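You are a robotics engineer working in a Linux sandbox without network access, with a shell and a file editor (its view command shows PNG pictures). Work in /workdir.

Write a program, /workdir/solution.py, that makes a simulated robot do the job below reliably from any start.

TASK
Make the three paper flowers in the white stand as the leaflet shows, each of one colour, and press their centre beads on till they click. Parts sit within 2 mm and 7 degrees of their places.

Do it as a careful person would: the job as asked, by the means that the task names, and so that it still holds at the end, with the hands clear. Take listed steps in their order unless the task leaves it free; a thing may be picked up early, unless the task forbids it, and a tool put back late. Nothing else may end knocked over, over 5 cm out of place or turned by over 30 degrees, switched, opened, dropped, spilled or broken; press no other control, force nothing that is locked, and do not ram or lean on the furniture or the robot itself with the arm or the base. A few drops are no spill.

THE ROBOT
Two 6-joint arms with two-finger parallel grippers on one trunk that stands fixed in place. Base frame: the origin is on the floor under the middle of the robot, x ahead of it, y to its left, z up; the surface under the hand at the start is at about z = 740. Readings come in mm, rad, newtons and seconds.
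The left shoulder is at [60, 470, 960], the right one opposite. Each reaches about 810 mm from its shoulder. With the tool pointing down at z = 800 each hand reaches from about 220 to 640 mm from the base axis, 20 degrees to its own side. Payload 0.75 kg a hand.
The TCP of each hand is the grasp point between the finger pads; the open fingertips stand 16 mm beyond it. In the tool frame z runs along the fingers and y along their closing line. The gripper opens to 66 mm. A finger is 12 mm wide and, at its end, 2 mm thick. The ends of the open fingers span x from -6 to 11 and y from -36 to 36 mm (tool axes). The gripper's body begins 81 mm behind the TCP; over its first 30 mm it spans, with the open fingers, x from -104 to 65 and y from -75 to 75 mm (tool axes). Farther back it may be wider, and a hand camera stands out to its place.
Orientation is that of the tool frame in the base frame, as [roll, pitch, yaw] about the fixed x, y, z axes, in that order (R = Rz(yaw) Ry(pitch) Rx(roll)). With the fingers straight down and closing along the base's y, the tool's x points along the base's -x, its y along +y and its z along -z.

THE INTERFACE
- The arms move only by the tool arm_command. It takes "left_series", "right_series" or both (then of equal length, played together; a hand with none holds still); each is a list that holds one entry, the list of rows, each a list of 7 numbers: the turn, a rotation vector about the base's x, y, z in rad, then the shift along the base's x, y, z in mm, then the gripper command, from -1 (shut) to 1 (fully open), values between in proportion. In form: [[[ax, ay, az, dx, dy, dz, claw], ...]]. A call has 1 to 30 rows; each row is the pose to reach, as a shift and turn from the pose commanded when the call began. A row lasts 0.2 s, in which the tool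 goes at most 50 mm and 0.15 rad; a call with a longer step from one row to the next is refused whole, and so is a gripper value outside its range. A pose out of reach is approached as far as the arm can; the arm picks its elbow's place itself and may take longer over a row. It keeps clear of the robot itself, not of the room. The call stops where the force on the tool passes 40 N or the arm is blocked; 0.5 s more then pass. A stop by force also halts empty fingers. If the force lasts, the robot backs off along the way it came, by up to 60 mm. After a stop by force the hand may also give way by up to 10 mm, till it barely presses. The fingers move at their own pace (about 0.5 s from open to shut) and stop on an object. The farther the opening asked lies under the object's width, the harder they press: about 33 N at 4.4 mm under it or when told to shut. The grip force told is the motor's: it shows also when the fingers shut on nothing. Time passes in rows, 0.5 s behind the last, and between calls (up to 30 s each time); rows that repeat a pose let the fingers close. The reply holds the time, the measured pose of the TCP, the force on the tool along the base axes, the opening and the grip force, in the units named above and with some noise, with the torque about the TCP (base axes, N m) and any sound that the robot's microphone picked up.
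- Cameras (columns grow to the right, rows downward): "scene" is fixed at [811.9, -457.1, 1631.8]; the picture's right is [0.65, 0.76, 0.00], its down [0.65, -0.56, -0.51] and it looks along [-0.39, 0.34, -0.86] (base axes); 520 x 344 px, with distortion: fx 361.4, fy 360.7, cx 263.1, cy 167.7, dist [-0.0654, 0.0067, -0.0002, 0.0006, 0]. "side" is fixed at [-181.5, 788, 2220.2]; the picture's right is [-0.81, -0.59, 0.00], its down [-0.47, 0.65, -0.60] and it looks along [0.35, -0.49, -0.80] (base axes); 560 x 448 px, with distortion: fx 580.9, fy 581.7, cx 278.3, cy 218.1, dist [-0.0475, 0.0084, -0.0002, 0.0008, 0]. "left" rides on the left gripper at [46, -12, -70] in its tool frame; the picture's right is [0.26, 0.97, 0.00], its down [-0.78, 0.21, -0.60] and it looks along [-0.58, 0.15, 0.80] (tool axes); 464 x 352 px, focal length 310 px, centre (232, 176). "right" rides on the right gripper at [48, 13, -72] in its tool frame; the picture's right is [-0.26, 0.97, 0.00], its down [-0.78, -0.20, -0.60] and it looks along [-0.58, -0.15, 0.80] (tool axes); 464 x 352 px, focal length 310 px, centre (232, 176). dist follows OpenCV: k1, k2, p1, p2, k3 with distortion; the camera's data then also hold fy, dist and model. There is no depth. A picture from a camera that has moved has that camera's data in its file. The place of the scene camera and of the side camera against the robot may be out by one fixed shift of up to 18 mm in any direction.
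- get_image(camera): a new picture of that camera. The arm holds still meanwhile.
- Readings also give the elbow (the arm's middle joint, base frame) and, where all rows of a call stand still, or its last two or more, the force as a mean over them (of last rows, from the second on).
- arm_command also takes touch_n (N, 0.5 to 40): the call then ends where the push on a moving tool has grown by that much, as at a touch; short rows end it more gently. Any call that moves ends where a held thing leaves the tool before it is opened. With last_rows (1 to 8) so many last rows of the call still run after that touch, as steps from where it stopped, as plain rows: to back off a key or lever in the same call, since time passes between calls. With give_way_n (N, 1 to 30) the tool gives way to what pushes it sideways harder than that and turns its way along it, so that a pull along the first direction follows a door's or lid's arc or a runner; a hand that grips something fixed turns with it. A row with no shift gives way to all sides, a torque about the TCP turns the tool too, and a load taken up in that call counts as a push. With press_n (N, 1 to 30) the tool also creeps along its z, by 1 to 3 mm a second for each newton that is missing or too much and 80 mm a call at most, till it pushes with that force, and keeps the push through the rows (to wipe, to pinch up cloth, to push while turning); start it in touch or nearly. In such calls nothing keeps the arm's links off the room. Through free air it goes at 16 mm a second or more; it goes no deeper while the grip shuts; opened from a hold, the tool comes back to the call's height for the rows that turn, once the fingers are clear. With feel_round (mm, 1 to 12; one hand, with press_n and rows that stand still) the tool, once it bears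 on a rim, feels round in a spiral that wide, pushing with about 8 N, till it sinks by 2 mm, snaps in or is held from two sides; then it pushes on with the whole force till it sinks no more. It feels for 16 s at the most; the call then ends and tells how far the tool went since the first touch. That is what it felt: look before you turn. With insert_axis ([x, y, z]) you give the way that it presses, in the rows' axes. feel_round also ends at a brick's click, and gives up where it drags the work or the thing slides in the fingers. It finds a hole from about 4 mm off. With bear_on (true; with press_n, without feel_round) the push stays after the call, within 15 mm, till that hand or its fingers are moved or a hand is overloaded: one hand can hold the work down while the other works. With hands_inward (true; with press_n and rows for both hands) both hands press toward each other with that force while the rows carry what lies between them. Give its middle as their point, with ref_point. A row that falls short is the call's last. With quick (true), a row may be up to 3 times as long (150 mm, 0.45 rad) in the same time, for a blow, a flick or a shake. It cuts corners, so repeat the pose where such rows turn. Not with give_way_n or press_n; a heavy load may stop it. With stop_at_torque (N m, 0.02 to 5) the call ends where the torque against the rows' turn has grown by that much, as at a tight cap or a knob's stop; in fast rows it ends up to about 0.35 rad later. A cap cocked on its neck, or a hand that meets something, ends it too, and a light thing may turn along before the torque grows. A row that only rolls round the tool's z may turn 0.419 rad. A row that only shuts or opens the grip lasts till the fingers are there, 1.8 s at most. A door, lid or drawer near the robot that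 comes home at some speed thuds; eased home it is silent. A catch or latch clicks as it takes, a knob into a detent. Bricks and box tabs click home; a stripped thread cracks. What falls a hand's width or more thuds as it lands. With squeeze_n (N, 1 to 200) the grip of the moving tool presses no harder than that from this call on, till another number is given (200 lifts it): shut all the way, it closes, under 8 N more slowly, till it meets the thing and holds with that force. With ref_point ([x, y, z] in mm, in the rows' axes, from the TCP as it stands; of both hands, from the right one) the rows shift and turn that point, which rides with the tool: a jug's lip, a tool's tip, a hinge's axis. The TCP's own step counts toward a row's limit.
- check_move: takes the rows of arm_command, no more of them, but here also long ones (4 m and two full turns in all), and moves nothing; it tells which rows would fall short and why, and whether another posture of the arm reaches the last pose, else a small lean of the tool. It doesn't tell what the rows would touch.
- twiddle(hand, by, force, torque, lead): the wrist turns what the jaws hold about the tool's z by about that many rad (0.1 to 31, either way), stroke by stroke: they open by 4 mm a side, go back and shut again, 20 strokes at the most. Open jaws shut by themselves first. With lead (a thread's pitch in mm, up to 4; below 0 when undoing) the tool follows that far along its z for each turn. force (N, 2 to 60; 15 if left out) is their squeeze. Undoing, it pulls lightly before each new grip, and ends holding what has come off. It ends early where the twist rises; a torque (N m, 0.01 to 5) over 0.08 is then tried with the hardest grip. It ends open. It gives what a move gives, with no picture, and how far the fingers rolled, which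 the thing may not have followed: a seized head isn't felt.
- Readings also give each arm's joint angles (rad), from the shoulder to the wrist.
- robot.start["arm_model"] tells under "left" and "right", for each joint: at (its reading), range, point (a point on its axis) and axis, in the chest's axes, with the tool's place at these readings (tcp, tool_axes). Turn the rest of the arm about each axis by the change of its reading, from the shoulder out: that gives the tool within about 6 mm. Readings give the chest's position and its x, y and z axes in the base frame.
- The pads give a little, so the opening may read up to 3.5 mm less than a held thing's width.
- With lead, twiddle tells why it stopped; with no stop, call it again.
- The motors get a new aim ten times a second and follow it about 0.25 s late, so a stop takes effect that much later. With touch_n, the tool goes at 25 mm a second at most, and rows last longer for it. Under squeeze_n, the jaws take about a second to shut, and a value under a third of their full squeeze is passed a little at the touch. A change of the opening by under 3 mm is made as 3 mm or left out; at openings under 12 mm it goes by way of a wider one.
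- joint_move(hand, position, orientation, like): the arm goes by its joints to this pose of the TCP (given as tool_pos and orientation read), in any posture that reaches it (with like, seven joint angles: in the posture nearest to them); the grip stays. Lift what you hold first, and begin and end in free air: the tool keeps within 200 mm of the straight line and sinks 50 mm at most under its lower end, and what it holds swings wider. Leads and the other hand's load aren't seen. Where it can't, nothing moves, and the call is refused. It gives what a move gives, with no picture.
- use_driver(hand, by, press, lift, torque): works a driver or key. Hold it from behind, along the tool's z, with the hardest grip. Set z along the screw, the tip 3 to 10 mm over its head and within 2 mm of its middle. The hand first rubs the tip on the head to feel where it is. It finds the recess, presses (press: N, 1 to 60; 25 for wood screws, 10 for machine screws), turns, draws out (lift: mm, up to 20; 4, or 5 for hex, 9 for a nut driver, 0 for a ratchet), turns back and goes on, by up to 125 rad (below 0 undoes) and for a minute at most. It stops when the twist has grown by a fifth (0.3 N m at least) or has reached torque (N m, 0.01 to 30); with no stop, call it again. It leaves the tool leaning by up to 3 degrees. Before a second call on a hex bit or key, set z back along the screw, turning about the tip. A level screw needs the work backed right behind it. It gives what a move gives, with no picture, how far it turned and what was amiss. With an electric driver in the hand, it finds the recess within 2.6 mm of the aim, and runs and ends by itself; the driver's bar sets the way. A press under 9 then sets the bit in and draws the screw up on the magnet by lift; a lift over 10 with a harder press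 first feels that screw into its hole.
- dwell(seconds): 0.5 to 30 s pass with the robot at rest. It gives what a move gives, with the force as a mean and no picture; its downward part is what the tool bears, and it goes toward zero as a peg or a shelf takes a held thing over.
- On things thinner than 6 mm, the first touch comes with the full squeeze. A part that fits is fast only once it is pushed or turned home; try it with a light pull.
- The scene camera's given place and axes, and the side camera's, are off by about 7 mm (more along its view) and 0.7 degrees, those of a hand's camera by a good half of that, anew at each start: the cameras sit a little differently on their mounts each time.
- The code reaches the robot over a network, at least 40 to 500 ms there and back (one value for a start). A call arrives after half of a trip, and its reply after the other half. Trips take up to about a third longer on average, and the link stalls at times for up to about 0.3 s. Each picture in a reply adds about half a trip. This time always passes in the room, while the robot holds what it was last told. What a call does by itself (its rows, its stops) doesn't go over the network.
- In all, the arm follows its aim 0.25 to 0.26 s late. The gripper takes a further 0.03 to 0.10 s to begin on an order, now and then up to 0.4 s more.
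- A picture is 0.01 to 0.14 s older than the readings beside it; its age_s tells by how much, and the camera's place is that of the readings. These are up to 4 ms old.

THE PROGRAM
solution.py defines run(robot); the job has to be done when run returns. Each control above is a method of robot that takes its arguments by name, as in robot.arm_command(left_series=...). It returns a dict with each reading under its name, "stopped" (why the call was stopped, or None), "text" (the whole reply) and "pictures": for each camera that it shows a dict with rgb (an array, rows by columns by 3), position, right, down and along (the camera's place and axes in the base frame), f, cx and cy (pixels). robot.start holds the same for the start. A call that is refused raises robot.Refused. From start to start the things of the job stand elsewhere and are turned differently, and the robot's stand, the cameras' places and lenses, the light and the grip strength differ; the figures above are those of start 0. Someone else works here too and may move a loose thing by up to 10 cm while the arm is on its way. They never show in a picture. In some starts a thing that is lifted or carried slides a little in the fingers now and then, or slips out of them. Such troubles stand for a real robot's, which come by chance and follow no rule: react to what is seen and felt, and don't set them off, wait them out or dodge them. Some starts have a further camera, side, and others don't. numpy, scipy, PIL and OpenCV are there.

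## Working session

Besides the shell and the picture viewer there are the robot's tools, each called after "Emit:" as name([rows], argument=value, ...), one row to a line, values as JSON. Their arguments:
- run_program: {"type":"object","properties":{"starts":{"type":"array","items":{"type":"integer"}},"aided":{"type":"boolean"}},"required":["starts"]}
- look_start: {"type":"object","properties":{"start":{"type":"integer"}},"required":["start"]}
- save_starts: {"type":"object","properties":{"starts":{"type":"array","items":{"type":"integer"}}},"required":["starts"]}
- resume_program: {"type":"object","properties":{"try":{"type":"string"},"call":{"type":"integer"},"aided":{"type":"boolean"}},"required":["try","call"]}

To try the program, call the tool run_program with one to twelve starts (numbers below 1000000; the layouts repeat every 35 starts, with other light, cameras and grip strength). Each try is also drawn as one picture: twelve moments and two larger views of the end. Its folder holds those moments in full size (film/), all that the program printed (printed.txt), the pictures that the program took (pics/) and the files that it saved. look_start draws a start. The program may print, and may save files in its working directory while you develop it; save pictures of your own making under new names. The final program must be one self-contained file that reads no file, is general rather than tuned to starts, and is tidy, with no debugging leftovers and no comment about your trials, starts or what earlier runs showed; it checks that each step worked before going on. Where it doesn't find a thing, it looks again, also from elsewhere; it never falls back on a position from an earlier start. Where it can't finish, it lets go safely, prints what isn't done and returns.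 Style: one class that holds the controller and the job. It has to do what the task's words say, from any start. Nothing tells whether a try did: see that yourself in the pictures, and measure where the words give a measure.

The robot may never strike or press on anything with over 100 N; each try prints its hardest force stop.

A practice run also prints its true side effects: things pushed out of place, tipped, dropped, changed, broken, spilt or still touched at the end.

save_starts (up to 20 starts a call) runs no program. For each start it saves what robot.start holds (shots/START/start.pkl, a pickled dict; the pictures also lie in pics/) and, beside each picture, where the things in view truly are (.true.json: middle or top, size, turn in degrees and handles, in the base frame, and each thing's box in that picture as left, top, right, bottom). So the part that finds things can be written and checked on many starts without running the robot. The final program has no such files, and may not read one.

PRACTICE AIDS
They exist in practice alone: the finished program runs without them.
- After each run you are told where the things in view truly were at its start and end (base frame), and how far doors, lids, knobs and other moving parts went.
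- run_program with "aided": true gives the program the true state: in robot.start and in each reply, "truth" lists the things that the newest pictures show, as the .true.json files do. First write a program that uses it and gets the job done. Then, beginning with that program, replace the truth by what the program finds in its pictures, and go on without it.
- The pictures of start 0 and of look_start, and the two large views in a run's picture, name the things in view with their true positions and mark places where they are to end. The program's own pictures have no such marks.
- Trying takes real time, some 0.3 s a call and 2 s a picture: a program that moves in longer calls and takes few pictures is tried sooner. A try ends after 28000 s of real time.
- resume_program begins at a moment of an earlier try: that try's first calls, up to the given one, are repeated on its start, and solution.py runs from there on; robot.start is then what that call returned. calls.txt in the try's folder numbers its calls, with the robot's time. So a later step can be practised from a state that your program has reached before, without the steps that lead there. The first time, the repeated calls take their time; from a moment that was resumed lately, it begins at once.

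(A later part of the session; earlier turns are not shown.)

```bash
cd /workdir; cat src/a_geometry.py src/b_shapes.py
```

```text
"""Assembles the three paper flowers in their stand.

Lengths are in mm and angles in rad; a pose is a 4 x 4 matrix in the base frame.
"""
from collections import Counter
from itertools import chain
from types import SimpleNamespace as Record

import cv2
import numpy as np
from scipy.optimize import least_squares, linear_sum_assignment
from scipy.spatial import ConvexHull
from scipy.spatial.transform import Rotation

# ---------------------------------------------------------------- the robot

SIDES = ("left", "right")
OTHER = {"left": "right", "right": "left"}
MIRROR = {"left": 1.0, "right": -1.0}
SHOULDER = {side: np.array([60.0, 470.0 * MIRROR[side], 960.0]) for side in SIDES}
LINKS = np.array([305.85, 300.0, 199.75])
ELBOW_KINK = np.arctan2(59.55, 300)
TOOL_AXES = np.array([[0.0, 0.0, 1.0], [0.0, 1.0, 0.0], [-1.0, 0.0, 0.0]])
UP = np.array([0.0, 0.0, 1.0])
OPEN = 66.0
TABLE_Z = 740.0
BOARD_Z = 748.0
# The joint angles that are used: short of the stops, of a straight elbow and of a straight wrist.
JOINT_LOW = np.array([-2.0, -2.4, 0.36, -2.0, 0.28, -2.98])
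JOINT_HIGH = np.array([2.0, -0.175, 2.6, 2.0, 2.12, 2.98])
# The upper front edge of the robot's own stand, which it won't bring a hand close to.
BODY_EDGE = np.array([173.0, 0.0, 834.0])
# How stiff the joints are, in N m a rad.
STIFFNESS = np.array([43.0, 265.0, 227.0, 10.0, 37.0, 10.0])


def rotation(axis, angle):
    """Rotation matrices about the x (0), y (1) or z (2) axis."""
    angle = np.asarray(angle, float)
    i, j = (axis + 1) % 3, (axis + 2) % 3
    matrix = np.zeros(angle.shape + (3, 3))
    matrix[..., axis, axis] = 1
    matrix[..., i, i] = matrix[..., j, j] = np.cos(angle)
    matrix[..., j, i] = np.sin(angle)
    matrix[..., i, j] = -np.sin(angle)
    return matrix


def turn(vector):
    return Rotation.from_rotvec(vector).as_matrix()


def turn_between(start, end):
    """The rotation vector that takes one pose's orientation to another's."""
    return Rotation.from_matrix(end[:3, :3] @ start[:3, :3].T).as_rotvec()


def frame(position=(0.0, 0.0, 0.0), axes=np.eye(3)):
    position, axes = np.asarray(position, float), np.asarray(axes, float)
    pose = np.zeros(np.broadcast_shapes(position.shape[:-1], axes.shape[:-2]) + (4, 4))
    pose[..., :3, :3], pose[..., :3, 3], pose[..., 3, 3] = axes, position, 1
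    return pose


def invert(pose):
    axes = np.swapaxes(pose[..., :3, :3], -1, -2)
    return frame(-(axes @ pose[..., :3, 3:])[..., 0], axes)


def apply(pose, points):
    points = np.asarray(points, float)
    if points.ndim == 1:
        return pose[..., :3, :3] @ points + pose[..., :3, 3]
    return points @ np.swapaxes(pose[..., :3, :3], -1, -2) + pose[..., None, :3, 3]


def shifted(pose, shift):
    return frame(pose[..., :3, 3] + shift, pose[..., :3, :3])


def length(vectors):
    return np.linalg.norm(vectors, axis=-1)


def unit(vectors):
    return vectors / length(vectors)[..., None]


def wrap(angle, period=2 * np.pi):
    return (angle + period / 2) % period - period / 2


def in_rows(start, poses):
    """The poses, with more between those that lie too far apart for one row."""
    rows = [start]
    for pose in poses:
        last = rows[-1]
        way, swing = pose[:3, 3] - last[:3, 3], turn_between(last, pose)
        shares = np.linspace(0, 1, int(max(length(way) / 49, length(swing) / 0.149)) + 2)[1:]
        rows += [frame(last[:3, 3] + share * way, turn(share * swing) @ last[:3, :3]) for share in shares]
    return rows[1:]


def heading(vector):
    return np.arctan2(vector[..., 1], vector[..., 0])


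def leaning(azimuth, tilt):
    """Tool axes with the fingers tilted toward the azimuth and the camera on their upper side."""
    return rotation(2, azimuth) @ rotation(1, -np.asarray(tilt)) @ np.diag([1.0, -1.0, -1.0])


def forward(side, joints, links=LINKS):
    """The tool's pose for waist, shoulder, elbow, forearm roll, wrist pitch and tool roll."""
    q = np.moveaxis(np.asarray(joints, float), -1, 0)
    waist = rotation(2, q[0])
    upper, fore = waist @ rotation(1, q[1]), waist @ rotation(1, q[1] + q[2])
    axes = fore @ rotation(0, q[3]) @ rotation(1, q[4]) @ rotation(0, q[5]) @ TOOL_AXES
    reach = links[0] * upper[..., 0] + links[1] * fore[..., 0] + links[2] * axes[..., 2]
    return frame(SHOULDER[side] + reach, axes)


def inverse(side, pose, links=LINKS):
    """Joint angles for a pose; one that is out of reach gives a straight elbow."""
    wrist = pose[..., :3, 3] - links[2] * pose[..., :3, 2] - SHOULDER[side]
    cosine = (length(wrist) ** 2 - links[0] ** 2 - links[1] ** 2) / (2 * links[0] * links[1])
    bend = np.arccos(np.clip(cosine, -1, 1))
    rise = (np.arctan2(wrist[..., 2], length(wrist[..., :2]))
            + np.arctan2(links[1] * np.sin(bend), links[0] + links[1] * np.cos(bend)))
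    fore = rotation(2, heading(wrist)) @ rotation(1, bend - rise)
    m = np.swapaxes(fore, -1, -2) @ pose[..., :3, :3] @ TOOL_AXES.T
    return np.stack([heading(wrist), -rise, bend, np.arctan2(m[..., 1, 0], -m[..., 2, 0]),
                     np.arccos(np.clip(m[..., 0, 0], -1, 1)), np.arctan2(m[..., 0, 1], m[..., 0, 2])], -1)


def joint_readings(side, q):
    """The robot's own seven joint readings for the six angles used here."""
    sign = -MIRROR[side]
    return [float(a) for a in (sign * q[0], q[1] + np.pi / 2 - ELBOW_KINK, 0, q[2] + ELBOW_KINK,
                               sign * q[3], q[4], sign * q[5])]


def jacobian(side, joints):
    """How the tool's place (3) and orientation (3) change with each joint."""
    here, nudged = forward(side, joints), forward(side, joints + 1e-5 * np.eye(6))
    turns = Rotation.from_matrix(nudged[:, :3, :3] @ here[:3, :3].T).as_rotvec()
    return np.c_[nudged[:, :3, 3] - here[:3, 3], turns].T / 1e-5


def give_under(side, joints, point, force):
    """By how much the joints fall behind their commands when a point of the tool exerts a force."""
    lever = jacobian(side, joints)
    lever = lever[:3] + np.cross(lever[3:].T, forward(side, joints)[:3, :3] @ point).T
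    return force @ lever / 1000 / STIFFNESS


def read_joints(reply, side):
    """The six joint angles, with their coarse steps filled in from the tool's finer position."""
    a, sign = reply[side + "_joint angles"], -MIRROR[side]
    joints = np.array([sign * a[0], a[1] - np.pi / 2 + ELBOW_KINK, a[3] - ELBOW_KINK, sign * a[4], a[5], sign * a[6]])
    gap = reply[side + "_tool_pos"] - forward(side, joints)[:3, 3]
    return joints + np.linalg.pinv(jacobian(side, joints)[:3], 1e-3) @ gap


def strain(joints, slack=0.0):
    """Grows as a posture nears the end of what the arm does well; infinite beyond it and the slack."""
    spare = np.minimum(joints - JOINT_LOW, JOINT_HIGH - joints) + slack
    cost = np.exp(-np.maximum(spare, 0) / [0.1, 0.04, 0.15, 0.5, 0.15, 0.05]).sum(-1)
    return np.where(spare.min(-1) > 0, cost, np.inf)


def within_reach(side, pose, reach=585.0):
    """The pose, drawn back toward the shoulder till the wrist is within a reach of it."""
    wrist = pose[:3, 3] - LINKS[2] * pose[:3, 2] - SHOULDER[side]
    excess = length(wrist[:2]) - np.sqrt(reach ** 2 - wrist[2] ** 2)
    return shifted(pose, -max(excess, 0) * unit(wrist * [1, 1, 0]))


def joint_loads(side, joints):
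    """By how much the arm's weight makes each joint lead its command, and how much friction can add or take."""
    fore = LINKS[1] * np.cos(joints[1] + joints[2])
    wrist = fore + LINKS[0] * np.cos(joints[1])
    sag = [0, 0.0366 * wrist, 0.0247 * fore, 0, 0, 0] - jacobian(side, joints)[2] * [0, 0.0052, 0.0106, 0.032, 0.0233, 0]
    return sag / 1000, np.array([4.5, 2.7 + 0.0208 * wrist, 8.2, 2.0, 2.1, 4.8]) / 1000


def after_friction(joints, commands, band, seconds):
    """Where joints with dry friction come to rest under new commands: the mean and the variance.

    A joint sticks, and only creeps, while its lead over the command is within the band.
    """
    middle, half = band.mean(0), (band[1] - band[0]) / 2
    pull = joints - commands - middle
    slips = 0.5 + 0.5 * np.tanh((np.abs(pull) - 1.2 * half) / (0.05 * half + 0.0014))
    stuck, slid = pull * np.exp(-seconds / 20), np.sign(pull) * half * np.exp(-max(seconds - 1.2, 0) / 20)
    scatter = np.array([1.1, 1.5, 2.2, 1.0, 1.2, 1.5]) / 1000
    return (commands + middle + stuck + slips * (slid - stuck),
            slips * scatter ** 2 + slips * (1 - slips) * (slid - stuck) ** 2)

# ---------------------------------------------------------------- the parts

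# Each colour's hue (degrees) and least strength in the plane of log(red / green) and log(blue / green).
TINTS = {"purple": (66, 0.17), "pink": (24, 0.16), "yellow": (-78, 0.31), "green": (-125, 0.25),
         "wood": (-48, 0.2), "brown": (-39, 0.22)}
COLOURS = ("pink", "yellow", "purple")
SIXTH = np.pi / 3
STAND_Z = 787.0
CARD_Z = 756.0
BOARD_HALF = (140.0, 125.0)
STAND_HALF = (105.0, 34.0)
PEGS = (((-88, 0, 88), (-82, 0, 82)), ((-44, 26, 96), (0,)))
PITCH = 70.0
RECESS = 3.0
STEM = 126.0
SHOULDER_Z = 100.0
BLOCK = 22.0


def ring(radius, height, x=0.0, count=24):
    angles = np.arange(count) * 2 * np.pi / count
    return np.stack([x + radius * np.cos(angles), radius * np.sin(angles), np.full(count, float(height))], 1)


def rings(*profile):
    return np.concatenate([ring(radius, height) for radius, height in profile])


def box_corners(xs, ys, zs):
    return np.array([(x, y, z) for x in xs for y in ys for z in zs], float)


def balls(points, radius):
    return np.c_[points, np.full(len(points), float(radius))]


def make_shape(solids, sheets=(), holes=(), **facts):
    """A silhouette model: convex solids, thin sheets (polygons) and holes (pairs of rings).

    Its balls (x, y, z, radius), given among the facts, stand for it as an obstacle.
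    """
    pieces = [*solids, *sheets, *(rim for hole in holes for rim in hole)]
    points = np.concatenate(pieces)
    low, high = points.min(0), points.max(0)
    return Record(points=points, hull=points[ConvexHull(points).vertices], cuts=np.cumsum([len(piece) for piece in pieces])[:-1],
                  solids=len(solids), sheets=len(sheets), centre=(low + high) / 2, size=float((high - low).max()), **facts)


def petal_shape(radii, half_angles, heights, hub):
    """Six petals, the first along x, round a hub with a hole."""
    sheets = []
    for k in range(6):
        angles = k * SIXTH + np.outer(half_angles, np.linspace(-1, 1, 5))
        grid = np.stack([radii[:, None] * np.cos(angles), radii[:, None] * np.sin(angles),
                         np.broadcast_to(heights[:, None], angles.shape)], -1)
        sheets += [np.concatenate([inner, outer[::-1]]) for inner, outer in zip(grid, grid[1:])]
    body = np.r_[balls(ring(radii[-1] - 2, heights[-1] - 2, count=30), 2),
                 balls(ring(radii[4] - 2, heights[4] - 1, count=18), 2), balls(ring(4, 3, count=3), 3)]
    return make_shape([rings((7, 0), (7, hub))], sheets, [(ring(2.95, 0), ring(2.95, hub))],
                      radius=radii[-1], height=max(heights[-1], hub), hub=hub, profile=(radii, heights), balls=body)


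def cup_shape(radius, height, foot, curve, slit, corner, bluntness, bulge):
    t = np.array([0, .2, .4, .58, .7, .8, .88, .94, .98, 1])
    radii = 6.5 + (radius - 6.5) * (t + bulge * t * (1 - t))
    gap = np.interp(t, [0, corner], [slit, slit / 4])
    rounding = np.sqrt(np.clip(1 - np.clip((t - corner) / (1 - corner), 0, 1) ** bluntness, 0, 1))
    return petal_shape(radii, (SIXTH / 2 - gap / 2 / radii) * rounding, foot + (height - foot) * t ** curve, 5.0)


def collar_shape():
    t = np.array([0, .15, .3, .5, .65, .78, .87, .94, .98, 1])
    along = 6.5 + 20.5 * t
    across = 6.62 * np.clip(np.sin(np.pi * (0.07 + 0.93 * t)), 0, 1) ** 0.47
    return petal_shape(np.hypot(along, across), np.arctan2(across, along), 6 + 1.8 * t ** 2, 7.8)


def bead_shape(radius=7.5, waist=11.0, height=18.5):
    dome = [(radius * np.cos(a), waist + (height - waist) * np.sin(a)) for a in np.linspace(0, 1.45, 7)]
    return make_shape([rings((radius - 0.2, 0), (radius, 0.4), *dome)], radius=radius, height=height,
                      balls=balls(box_corners([0], [0], [6.5, 11.5]), 8))


def stem_shape():
    """The green stalk; its wooden pin counts as an obstacle only."""
    solids = [rings((3.1, 0), (3.5, 0.5), (3.5, 92)), rings((3.5, 92), (7, SHOULDER_Z - 0.5), (7, SHOULDER_Z))]
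    body = np.r_[balls(box_corners([0], [0], np.arange(3, STEM, 6)), 3.7), [[0, 0, SHOULDER_Z - 3, 7]]]
    return make_shape(solids, radius=3.5, height=STEM, balls=body)


def card_shape():
    holes = [(ring(5.5, 0, x), ring(5.5, 3, x)) for x in (-PITCH, 0, PITCH)]
    return make_shape([box_corners((-98, 98), (-27, 27), (0, 3))], holes=holes, radius=27.0, height=3.0,
                      balls=balls(box_corners(np.linspace(-95, 95, 25), np.linspace(-24, 24, 5), [0]), 3.5))


def stand_shape():
    """The stand, with its origin in the middle of its top."""
    xs, ys, zs = np.linspace(-101, 101, 26), np.linspace(-30, 30, 9), (-4, -16, -28, -40)
    body = np.r_[box_corners(xs, ys[[0, -1]], zs), box_corners(xs[[0, -1]], ys[1:-1], zs), box_corners(xs[1:-1:2], ys[2:-2:2], [-4])]
    return make_shape([box_corners((-105, 105), (-34, 34), (-1, 0))], balls=balls(body, 4.5))


SHAPES = {
    "stand": stand_shape(),
    "card": card_shape(),
    "stem": stem_shape(),
    "bead": bead_shape(),
    "collar": collar_shape(),
    "large": cup_shape(28.0, 13, 2.08, 2.04, 2.0, 0.48, 4.07, 0.60),
    "middle": cup_shape(21.5, 13, 1.77, 2.01, 1.1, 0.51, 3.47, 0.55),
    "small": cup_shape(15.5, 12, 2.45, 2.34, 1.0, 0.58, 3.51, 0.47),
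}
CUPS = ("large", "middle", "small")


def as_balls(kind, pose):
    body = SHAPES[kind].balls
    return np.c_[apply(pose, body[:, :3]), body[:, 3]]


def finger_shape(opening, roots=True):
    """Both fingers in the tool frame: a wedge each, and the block that it grows from."""
    pieces = [np.r_[box_corners((-1.4, 8.7), (0, 0.2), (16,)), box_corners((-18.9, 18.7), (4.5, 22.1), (-34,))]]
    if roots:
        pieces.append(np.r_[box_corners((-15, 20), (7, 37), (-32,)), box_corners((-15, 29), (7, 37), (-52,))])
    return make_shape([(piece + [0, opening / 2, 0]) * [1, sign, 1] for piece in pieces for sign in (1, -1)])


# The hand behind the fingers, as boxes (x from, x to, half width, z from, z to): slides, camera, bracket, wrist.
HAND_BOXES = ((-32, 32, 75, -115, -78), (20, 68, 36, -115, -60), (-106, -20, 26, -142, -88), (-45, 45, 50, -245, -111))


def hand_gap(points, opening):
    """At least how far points, given in the tool frame, lie from the hand."""
    x, y, z = points[..., 0], np.abs(points[..., 1]), points[..., 2]
    back, out = 16 - z, y - opening / 2
    gap = np.max([-back, back - 52, 0.98 * (x - 8.7 - 0.2 * back), 0.94 * (-1.4 - 0.35 * back - x),
                  -out, 0.92 * (out - 2 - 0.41 * back)], 0)
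    for x0, x1, half, z0, z1 in ((-19, 29, opening / 2 + 37, -80, -32), *HAND_BOXES):
        beyond = np.maximum([np.maximum(x0 - x, x - x1), y - half, np.maximum(z0 - z, z - z1)], 0)
        gap = np.minimum(gap, np.sqrt((beyond ** 2).sum(0)))
    return gap


def hand_corners(opening):
    boxes = ((-19, 29, opening / 2 + 37, -80, -32), *HAND_BOXES)
    return np.concatenate([box_corners((x0, x1), (-half, half), (z0, z1)) for x0, x1, half, z0, z1 in boxes])


def body_gap(side, poses, opening):
    """How far the hand keeps from the robot's own stand and from the arm's base, at poses as they are read."""
    corners, angles = apply(poses, np.r_[finger_ends(opening), hand_corners(opening)]), np.linspace(0, np.pi / 2, 7)
    beyond = (corners - BODY_EDGE) @ np.array([np.cos(angles), 0 * angles, np.sin(angles)])
    edge = beyond.reshape(len(poses), -1, 8, len(angles)).min(2).max(2) - [14, 14, 2, 8, -3, 8, -8]
    offsets = corners - SHOULDER[side] + 60 * UP
    offsets[..., 2] = np.maximum(offsets[..., 2], 0)
    return np.minimum(edge.min(1), length(offsets).min(1) - 95)


def arm_balls(side, joints):
    """A hand and its forearm as obstacles."""
    tool = forward(side, joints)
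    hand = np.array([(0, 0, 0, 38), (0, 0, -50, 70), (0, 0, -100, 85), (-70, 0, -115, 50), (0, 0, -165, 65)])
    elbow = SHOULDER[side] + rotation(2, joints[0]) @ rotation(1, joints[1])[:, 0] * LINKS[0]
    return np.r_[np.c_[apply(tool, hand[:, :3]), hand[:, 3]], balls(np.linspace(apply(tool, -LINKS[2] * UP), elbow, 6), 60)]


def finger_ends(opening):
    """Corners of the two fingertips and of the fingers a little way up."""
    corners = np.r_[box_corners((-1.4, 8.7), (0, 2), (16,)), box_corners((-4.9, 10.7), (0, 6), (6,))] + [0, opening / 2, 0]
    return np.r_[corners, corners * [1, -1, 1]]


def pinch_point(tilt, depth):
    """The middle of the fingers' faces at a height above their lowest corner, in the frame of the tilted tool."""
    outline = np.array([[-18.9, 0, -34], [-1.4, 0, 16], [8.7, 0, 16], [18.7, 0, -34], [-18.9, 0, -34]])
    heights = outline @ leaning(0, tilt)[2]
    heights -= heights.min() + depth
    return np.mean([a + (b - a) * ha / (ha - hb)
                    for a, b, ha, hb in zip(outline, outline[1:], heights, heights[1:]) if ha * hb < 0], 0)


def pinches(places, spins, tilts, depths, lie=np.eye(4)):
    """Tool poses in the frame of a part that lies a certain way, each with a cost.

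    Places (x and z), spins and tilts (degrees), and depths (of the fingertips under the place) map to costs.
    """
    return [(invert(lie) @ frame([x, 0, z], leaning(np.radians(spin), np.radians(tilt)))
             @ frame(-pinch_point(np.radians(tilt), depth)), places[x, z] + spins[spin] + tilts[tilt] + depths[depth])
            for x, z in places for spin in spins for tilt in tilts for depth in depths]


def petal_pinches(height, spins, depths):
    """Grasps across a cup or collar: the usual ones, and some with the very fingertips for a part that leans."""
    tilts = {30: 0, 23: 0.15, 34: 0.1, 38: 0.25, 15: 0.6, 43: 0.6, 50: 1.2, 5: 1.5, 60: 2.5, -10: 3}
    return pinches({(0, height): 0}, spins, tilts, depths) + [
        (frame(height * UP, leaning(np.radians(spin), np.radians(tilt))) @ frame([-3.6, 0, -11.5]), spins[spin] + 2 + abs(tilt - 40) / 30)
        for spin in spins for tilt in (-40, -25, 45, 55, 65, 75, 85, 95)]


def grasp_table(width, gape, squeeze, turns, upright, lying=()):
    """The ways to hold a part, which looks the same so many times in a full turn."""
    poses, costs = map(np.array, zip(*upright, *lying))
    return Record(width=width, gape=gape, squeeze=squeeze, poses=poses, costs=costs,
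                  lying=np.arange(len(costs)) >= len(upright),
                  symmetry=frame(axes=rotation(2, np.arange(turns) * 2 * np.pi / turns)))


ON_SIDE = frame(axes=rotation(1, np.pi / 2))
SIDE_TILTS = {-50: 0.3, -42: 0.1, -33: 0, -22: 0, 0: 0, 20: 0, 32: 0, 42: 0.1, 50: 0.4}
GRASPS = {
    "card": grasp_table(54, OPEN, 6, 2, pinches(
        {(x, 1.5): (x / 40) ** 2 for x in (0, 25, -25, 50, -50, 75, -75)}, {0: 0},
        {20: 0, 10: 0.1, 30: 0.1, 0: 0.4, 38: 0.5, 45: 1.2, -15: 1, -30: 1.5, -42: 2}, {3.5: 0, 0.8: 4})),
    "stem": grasp_table(7, 36, 8, 24, pinches({(0, 79): 0}, {0: 0}, {55: 0, 48: 0.3, 62: 0.4}, {5: 0}),
                        pinches({(78, 0): 0}, {0: 0, 180: 0}, SIDE_TILTS, {4.3: 0}, ON_SIDE)),
    "bead": grasp_table(15, 30, 15, 24,
                        pinches({(0, 10): 0}, {0: 0}, {30: 0, 22: 0.2, 38: 0.2, 12: 0.7, 45: 0.8, 53: 2.0}, {4: 0}),
                        pinches({(8, 0): 0, (10, 0): 0.4}, {0: 0, 180: 0}, SIDE_TILTS, {4.5: 0}, ON_SIDE)),
    "collar": grasp_table(54, OPEN, 5, 6, petal_pinches(7.3, {30: 0}, {4.5: 0, 3: 1})),
    **{kind: grasp_table(2 * SHAPES[kind].radius, min(2 * SHAPES[kind].radius + 14, OPEN), 5, 6,
                         petal_pinches(SHAPES[kind].height - 1, {30: 0, 0: 0.1, 15: 1, 45: 1}, {7: 0, 4: 0.7}))
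       for kind in CUPS},
}

# The parts of a flower in the leaflet's order: height over the stem's foot, turn from the stand's row,
# and how far over that height the part is let go.
STACK = {"stem": (0.0, 0.0, 0.0), "collar": (100.0, SIXTH / 2, 3.0), "large": (107.8, 0.0, 4.0),
         "middle": (110.8, SIXTH / 2, 7.0), "small": (113.8, 0.0, 7.5), "bead": (116.8, 0.0, 0.0)}
# Each flower's colour, its place along the stand's row, which runs to the robot's left, and its hole's depth.
FLOWERS = (("pink", PITCH, 39.0), ("purple", -PITCH, 39.0), ("yellow", 0.0, 21.0))
ROUND = ("stem", "bead")
NAMES = {"card": "card", "stem": "stem", "collar": "collar", "bead": "bead", **{kind: kind + " cup" for kind in CUPS}}
# How deep a stem is led into its hole, how far over the table a part is let go, and the cost of one more grasp.
ENTRY = 14.0
DROP = 1.5
RELAY = 5.0
TRIES_PER_GRASP = 3
# The force with which a fingertip bears on the card, in N.
NUDGE = 2.0
# The share of a part's outline that may disagree with a close picture.
FAIR_MISS = {"card": 0.15, "stem": 0.3, "bead": 0.25, "collar": 0.18, **dict.fromkeys(CUPS, 0.15)}


def side_axes(kind, direction):
    """The axes of a stem or bead that lies on its side, with its top toward a direction."""
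    return rotation(2, direction) @ rotation(1, np.pi / 2 - 0.035 * (kind == "stem"))


def leans_at(kind, rest):
    """The leans from which a part falls into a rest."""
    return np.radians([0] if rest[2, 2] < 0.5 or kind in ("card", "stem") else [0, -12, 12, -23, 23] + [-38, 38] * (kind != "bead"))
```

```bash
cd /workdir; cat src/j_job.py src/z_run.py; cat dev/rec.py
```

```text
    # ------------------------------------------------------------ the steps

    def lay_card(self, side, _):
        """Drops the card into the stand's recess, which two of its holes tell the place of."""
        hover = shifted(self.tool_for(side, "card", None), self.stand.pose[:3, 3] + 18 * UP)
        holes = {}
        for x in (-PITCH, PITCH, 0.0):
            hole = self.sight(side, hover, find_hole, apply(self.stand.pose, [x, 0, -RECESS]), 8) if len(holes) < 2 else None
            if hole is not None:
                holes[x] = hole
        if len(holes) < 2:
            raise RuntimeError("there is no view past the card")
        low, high = sorted(holes)
        along = holes[high] - holes[low]
        if abs(length(along) - (high - low)) > 2.5:
            self.stand.sure = False
            raise RuntimeError("the stand's holes don't agree")
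        middle = (holes[low] + holes[high] - (low + high) * unit(along)) / 2
        self.move_stand(frame(middle + RECESS * UP, rotation(2, heading(along))))
        self.travel(side, shifted(self.tool_for(side, "card", None), self.stand.pose[:3, 3] + 18 * UP))
        self.fit_load(self.look(side))
        tool = shifted(self.tool_for(side, "card", None), self.release_pose("card", None)[:3, 3])
        self.lower(side, tool, (5, 0), -1)
        self.let_go(side, self.seat("card", None))
        self.rise(side, 20)

    def settle_card(self, *_):
        """Looks at the card in the stand, and draws each of its ends into the recess if it lies on the rim."""
        ends = box_corners((-87, 87), [0], [RECESS])
        for left in range(5, -1, -1):
            for shot in self.views_of(apply(self.stand.pose, box_corners(np.linspace(-105, 105, 9), (-34, 34), [0])), 230):
                rim = find_rim(shot, self.stand.pose)
                if rim is not None:
                    break
            else:
                self.stand.sure = False
                raise RuntimeError("the stand isn't where it was")
            seat = shifted(rim, -RECESS * UP)
            card, miss = fit(SHAPES["card"], ["green"], seat, [shot], (5, 0.01, 1e-4, 0.05), (4, 2, 0, 0))
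            self.move_stand(frame(on_level(shot, project(shot, rim[:3, 3]), STAND_Z), rim[:3, :3]))
            offsets = apply(invert(seat) @ card, ends) - ends
            print('card seat', offsets.round(1).tolist(), round(float(miss), 3), 'rim z', rim[2, 3].round(1))  # DEBUG
            if miss > FAIR_MISS["card"] or length(offsets).max() > 14:
                return False
            if np.abs(offsets).max() < (0.85 if left > 3 else 1.1) or not left:
                return length(offsets).max() < 2
            worst = np.argmax(length(offsets))
            shift = -self.stand.pose[:3, :3] @ offsets[worst]
            self.nudge(apply(self.seat("card", None), ends[worst] + offsets[worst] + UP), shift + 0.4 * unit(shift))

    def plant(self, side, flower):
        """Stands a stem in its hole, while the other hand watches its foot."""
        hole, tool = self.line_up(side, flower, find_card_hole, apply(self.stand.pose, [flower.x, 0, -RECESS]), 5, 16)
        self.travel(side, shifted(tool, 16 * UP))
        foot, tried, watched = self.arms[side].held.pose[:3, 3], [], False
        for _ in range(4):
            if not watched:
                self.post_watcher(side, hole, tried)
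            self.fit_load(self.look(side))
            watched = self.watch_stem(side, hole)
            if watched:
                self.lower(side, self.upright_at(side, hole), [10], RECESS)
                self.watch_stem(side, hole)
                tool = self.upright_at(side, hole)
                left = self.lower(side, tool, (5.5, 1, -4.5), RECESS)
                self.look(OTHER[side])  # DEBUG
                if self.went_in(side, left)[0] and self.went_in(side, self.lower(side, tool, (-9, -ENTRY), RECESS))[0]:
                    self.let_go(side, self.seat("stem", flower))
                    self.rise(side, 65)
                    return
                print('peck missed')  # DEBUG
                self.glide(side, shifted(tool, 16 * UP), foot, 5.0, force=np.zeros(3))
        raise RuntimeError("the stem missed its hole")

    def check_stem(self, side, part, flower):
        """Whether a stem's pin is seen over its hole."""
        flower.lean = np.zeros(3)
        nominal = self.pin_top(flower)
        for shot in chain([self.look(side)], self.views_of(nominal, 130)):
            top = find_pin(shot, nominal, 9)
            if top is not None:
                flower.lean = top - nominal
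                print('planted', flower.lean.round(1))  # DEBUG
                return True
        return False

    def over_pin(self, side, flower):
        """Leads the held part onto the tip of a flower's pin; returns the tool's pose with the part's foot at the tip."""
        held, nominal = self.arms[side].held, self.pin_top(flower) - flower.lean
        height = max(self.pin_top(each)[2] for each in self.flowers) - nominal[2] + 10
        top, tool = self.line_up(side, flower, find_pin, self.pin_top(flower), 8, height)
        self.travel(side, shifted(tool, 13 * UP))
        self.lower(side, tool, (7, 4), 0)
        if held.part.kind != "bead":
            shot = self.look(side)
            seen = find_pin_under(shot, shot.tool @ held.pose, SHAPES[held.part.kind].hub, top)
            top, tool = seen, shifted(tool, seen - top)
        flower.lean = top - nominal
        if not self.went_in(side, self.lower(side, tool, (2, 0, -2, -4.5), 0))[0]:
            raise RuntimeError(f"the {NAMES[held.part.kind]} missed the pin")
        return tool

    def pin_shows(self, side, flower):
        """Whether the pin's top is seen in or over the held part's hub."""
        shot = self.look(side)
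        pose = shot.tool @ self.arms[side].held.pose
        return find_pin(shot, apply(pose, apply(invert(pose), self.pin_top(flower)) * UP), 4) is not None

    def upright_shift(self, flower):
        """The shift that brings a leaning pin back near its place."""
        return -flower.lean * max(1 - 1.5 / max(length(flower.lean), 1e-6), 0)

    def thread(self, side, flower):
        """Threads a collar or a cup onto a flower's pin."""
        kind = self.arms[side].held.part.kind
        tool, shift = self.over_pin(side, flower), self.upright_shift(flower)
        depth = self.pin_top(flower)[2] - self.release_pose(kind, flower)[2, 3]
        flower.lean = flower.lean + shift
        self.lower(side, shifted(tool, shift), np.linspace(-4.5, -depth, int(depth / 7) + 2)[1:], 0)
        if not self.pin_shows(side, flower):
            raise RuntimeError(f"the {NAMES[kind]} isn't on the pin")
        self.let_go(side, shifted(self.seat(kind, flower), 0.9 * flower.lean))
        self.rise(side, depth + 20)

    def check_petals(self, side, part, flower):
        shot = self.look(side)
        top = find_pin(shot, self.pin_top(flower), 9)
        if top is not None:
            flower.lean = top - self.pin_top(flower) + flower.lean
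        seat = shifted(self.seat(part.kind, flower), 0.9 * flower.lean)
        pose, plainness = find_spin(shot, part.kind, seat)
        print('petals', part.kind, flower.colour, 'spin %.1f' % np.degrees(turn_between(seat, pose)[2]), 'plain %.2f' % plainness, (pose - seat)[:2, 3].round(1), flower.lean.round(1))  # DEBUG
        return True

    def press(self, side, start, spot, force):
        """Bears straight down on a spot with the held part, by commanding what the soft joints give under that force.

        Start is the command that goes with no force; it is returned corrected for how far the part has strayed.
        """
        arm, foot = self.arms[side], self.arms[side].held.pose[:3, 3]
        start = shifted(start, 0.9 * (spot - apply(self.tool_pose(side), foot)) * [1, 1, 0])
        self.send(side, [forward(side, inverse(side, start) + give_under(side, arm.joints, foot, -force * UP))] * 2)
        print('press', force, arm.held.clicked, (apply(self.tool_pose(side), foot) - spot).round(1), self.reply[side + '_ft_force'], arm.opening)  # DEBUG
        return start

    def cap(self, side, flower):
        """Puts a bead on a flower's pin and presses it till it clicks."""
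        arm = self.arms[side]
        tool, shift = self.over_pin(side, flower), self.upright_shift(flower)
        flower.lean = flower.lean + shift
        seat = shifted(self.seat("bead", flower), flower.lean)
        self.lower(side, shifted(tool, shift), [seat[2, 3] - self.pin_top(flower)[2]], 0)
        self.shut(side, 200)
        held, start, force = arm.held, arm.aim, 0
        try:
            while not held.clicked and force < 30:
                force += 2
                start = self.press(side, start, seat[:3, 3], force)
            for force in np.linspace(force, 0, force // 4 + 2)[1:]:
                start = self.press(side, start, seat[:3, 3], force)
            self.look(side)  # DEBUG
        finally:
            flower.clicked = held.clicked
            self.let_go(side, seat)
        self.rise(side, 35)

    def check_bead(self, side, part, flower):
        self.look(side)  # DEBUG
        print('bead clicked', flower.clicked)  # DEBUG
        return True

    def confirm(self, flower):
        """Makes sure that the part last let go is in its place."""
        side, part = self.laid
        check = {"card": self.settle_card, "stem": self.check_stem, "bead": self.check_bead}.get(part.kind, self.check_petals)
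        part.placed = part.sure = check(side, part, flower)
        self.laid = None
        if not part.placed:
            part.last, part.pose = part.pose[:3, 3] * [1, 1, 0] + STAND_Z * UP, None
            raise RuntimeError(f"the {NAMES[part.kind]} isn't in its place")
        if flower:
            flower.parts[part.kind] = part

    def advance(self, kind, flower):
        """Does the next thing toward putting one part in its place; returns True when it is there."""
        if not self.stand.sure:
            self.locate_stand()
        side = next((side for side, arm in self.arms.items() if arm.held), None)
        parts = [part for part in self.parts if part.kind == kind and not part.placed
                 and (kind not in CUPS or part.colour == flower.colour)]
        if kind == "stem" and side is None and self.stem_in(flower):
            self.laid = min(SIDES, key=lambda side: self.arms[side].parked), self.stem_in(flower)
        if self.laid:
            self.confirm(flower)
            return True
        if side is None:
            known = [part for part in parts if part.pose is not None]
            part = self.choose(known, flower) if known else parts[0]
            if part.sure:
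                self.pick(part, self.plan(part, flower))
            else:
                self.locate(part)
            return False
        held = self.arms[side].held
        held.tries += 1
        if held.detours or held.tries > TRIES_PER_GRASP or not any(part is held.part for part in parts):
            self.put_down(side, flower)
            return False
        try:
            {"card": self.lay_card, "stem": self.plant, "bead": self.cap}.get(kind, self.thread)(side, flower)
        finally:
            if not self.arms[side].held:
                self.laid, held.part.placed = (side, held.part), True
        return False

    def persist(self, action, *arguments, mishaps):
        """Repeats an action till it reports success, getting over so many mishaps."""
        for _ in range(4 * mishaps + 8):
            try:
                if self.troubled:
                    self.back_off()
                    self.troubled = False
                if action(*arguments):
                    return True
            except (RuntimeError, self.robot.Refused) as trouble:
                print(f"Trouble: {trouble}.")
                self.troubled, mishaps = True, mishaps - 1
                if mishaps < 0:
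                    break
        return False

    def withdraw(self):
        """Puts down what a hand still holds and takes both hands away."""
        for side, arm in self.arms.items():
            if arm.held:
                self.put_down(side, self.flowers[-1])
            if not arm.parked:
                self.park(side)
        return True

    def work(self):
        """Follows the leaflet. A flower that can't be finished is left as it is."""
        steps = [("card", None)] + [(kind, flower) for kind in STACK for flower in self.flowers]
        ready, undone = self.stand.sure or self.persist(self.survey, mishaps=2), []
        steps = [(k, f) for k, f in steps if not (k in f.parts if f else self.parts[0].placed and self.parts[0].sure)]  # DEBUG
        for kind, flower in steps:
            if not ready or any(other is None or other is flower for _, other in undone):
                undone.append((kind, flower))
            elif not self.persist(self.advance, kind, flower, mishaps=8):
                undone.append((kind, flower))
                self.laid = None
        self.persist(self.withdraw, mishaps=3)
        for kind, flower in undone:
            print(f"Not done: the {NAMES[kind]}" + (f" of the {flower.colour} flower." if flower else "."))
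        if not undone:
            print("The three flowers are made.")


def run(robot):
    Florist(robot).work()

import pickle as _pickle, time as _time, sys as _sys, traceback as _tb
np.set_printoptions(suppress=True,linewidth=200)
_LIMIT=1650
class _Rec:
    def __init__(s,r,first=0): s._r=r; s.start=r.start; s.Refused=r.Refused; s.log=[]; s.notes=[]; s.shots=[]; s.marks={}; s.t0=_time.time(); s.first=first
    def n(s): return s.first+len(s.log)
    def __getattr__(s,n):
        f=getattr(s._r,n)
        def g(**k):
            try: r=f(**k)
            except s.Refused as e: s.log.append((n,k,str(e))); print('REFUSED',n,e); raise
            s.log.append((n,k,{a:b for a,b in r.items() if a!='pictures'}))
            if n!='get_image':
                for l in r['text'].split('\n'):
                    if l.strip() and not l.startswith(('left_','right_','chest','clock','taken','truth')) and 'allow a turn' not in l: print('  [%d]'%s.n(),l[:160])
            return r
        return g
def _light(s): return Record(**{**{k:v for k,v in vars(s).items() if k!='logs'},'image':s.image.astype(np.float16),'masks':{}})
def _snapshot(F):
    d=dict(F.__dict__); d['robot']=None; d['overview']=[1]; d['reply']=None; d['plain']=None
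    keep={h:a.shot for h,a in F.arms.items()}
    for a in F.arms.values(): a.shot=a.shot and _light(a.shot)
    b=_pickle.dumps(d)
    for h,a in F.arms.items(): a.shot=keep[h]
    return b
def _restore(folder,call):
    F=Florist.__new__(Florist); base=_pickle.load(open(folder+'/base.pkl','rb')); F.__dict__=_pickle.loads(_pickle.load(open(folder+'/marks.pkl','rb'))[call]); F.overview,F.plain=base
    for s in F.overview+[a.shot for a in F.arms.values()]: s.image=s.image.astype(np.float32)
    return F
def _resume(robot,folder,call):
    F=_restore('/workdir/runs/'+folder,call); F.robot=_Rec(robot,call); F.take_readings(robot.start); return F
def _save(F):
    r=F.robot
    _pickle.dump(([_light(s) for s in F.overview],F.plain),open('base.pkl','wb')); r.marks['end']=_snapshot(F); _pickle.dump(r.marks,open('marks.pkl','wb'))
    _pickle.dump(r.shots,open('shots.pkl','wb')); _pickle.dump((None,r.log,r.notes),open('log.pkl','wb'))
    print('calls',r.n(),'pics',len(r.shots),'clock',F.reply['clock'],'real s',round(_time.time()-r.t0),'cpu',round(_time.process_time()))
def _p(T):
    return '%s tilt %.1f az %.0f yaw %.1f'%(T[:3,3].round(1).tolist(),np.degrees(np.arccos(np.clip(abs(T[2,2]),0,1))),np.degrees(heading(T[:,2])),np.degrees(heading(T[:,0])))
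_look=Florist.look
def _look2(self,side):
    s=_look(self,side); r=self.robot; s.call=r.n(); h=self.arms[side].held
    im=cv2.imencode('.png',np.clip(s.image*self.arms[side].white+.5,0,255).astype(np.uint8))[1]
    r.shots.append(Record(**{**vars(s),'image':im,'white':self.arms[side].white,'clear':np.packbits(s.clear),'masks':{},'held':h and (h.part.kind,h.part.colour,h.pose.copy()),'by':_sys._getframe(1).f_code.co_name}))
    print('   pic %d call %d %s %s'%(len(r.shots)-1,s.call,side,r.shots[-1].by)) if r.shots[-1].by!='look_round' else None
    return s
Florist.look=_look2
_advance=Florist.advance
def _advance2(self,kind,flower):
    if self.reply['clock']>_LIMIT: raise TimeoutError('dev limit')
    r=self.robot; r.marks[r.n()]=_snapshot(self); print('== call %d t %.0f %s %s'%(r.n(),self.reply['clock'],kind,flower and flower.colour))
    return _advance(self,kind,flower)
Florist.advance=_advance2
_glide=Florist.glide
def _glide2(self,side,goal,point=FINGERTIPS,pace=8.0,rest=1,force=None):
    a=self.arms[side]; j0=a.joints; aim0=a.aim; m0=apply(self.tool_pose(side),point)-apply(goal,point); _glide(self,side,goal,point,pace,rest,force)
    self.robot.notes.append(dict(call=self.robot.n(),side=side,m0=m0,m1=apply(self.tool_pose(side),point)-apply(goal,point),rest=rest,force=force,j0=j0,j1=a.joints,aim0=aim0,aim=a.aim,goal=goal,point=point))
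Florist.glide=_glide2
def _work(F):
    """runs the job with the printout in a file, and shows only its essentials"""
    out=_sys.stdout; _sys.stdout=open('trace.txt','w',buffering=1)
    try: F.work()
    except Exception: _tb.print_exc(file=_sys.stdout)
    finally:
        _save(F); _sys.stdout.close(); _sys.stdout=out
        L=open('trace.txt').read().split('\n'); T=[l[:110] for l in L if l.startswith(('Trouble','A ','The three','calls','Traceback'))]+[l for l in L if l.startswith('Not done')][:1]
        print('\n'.join(T[-5:]))
```

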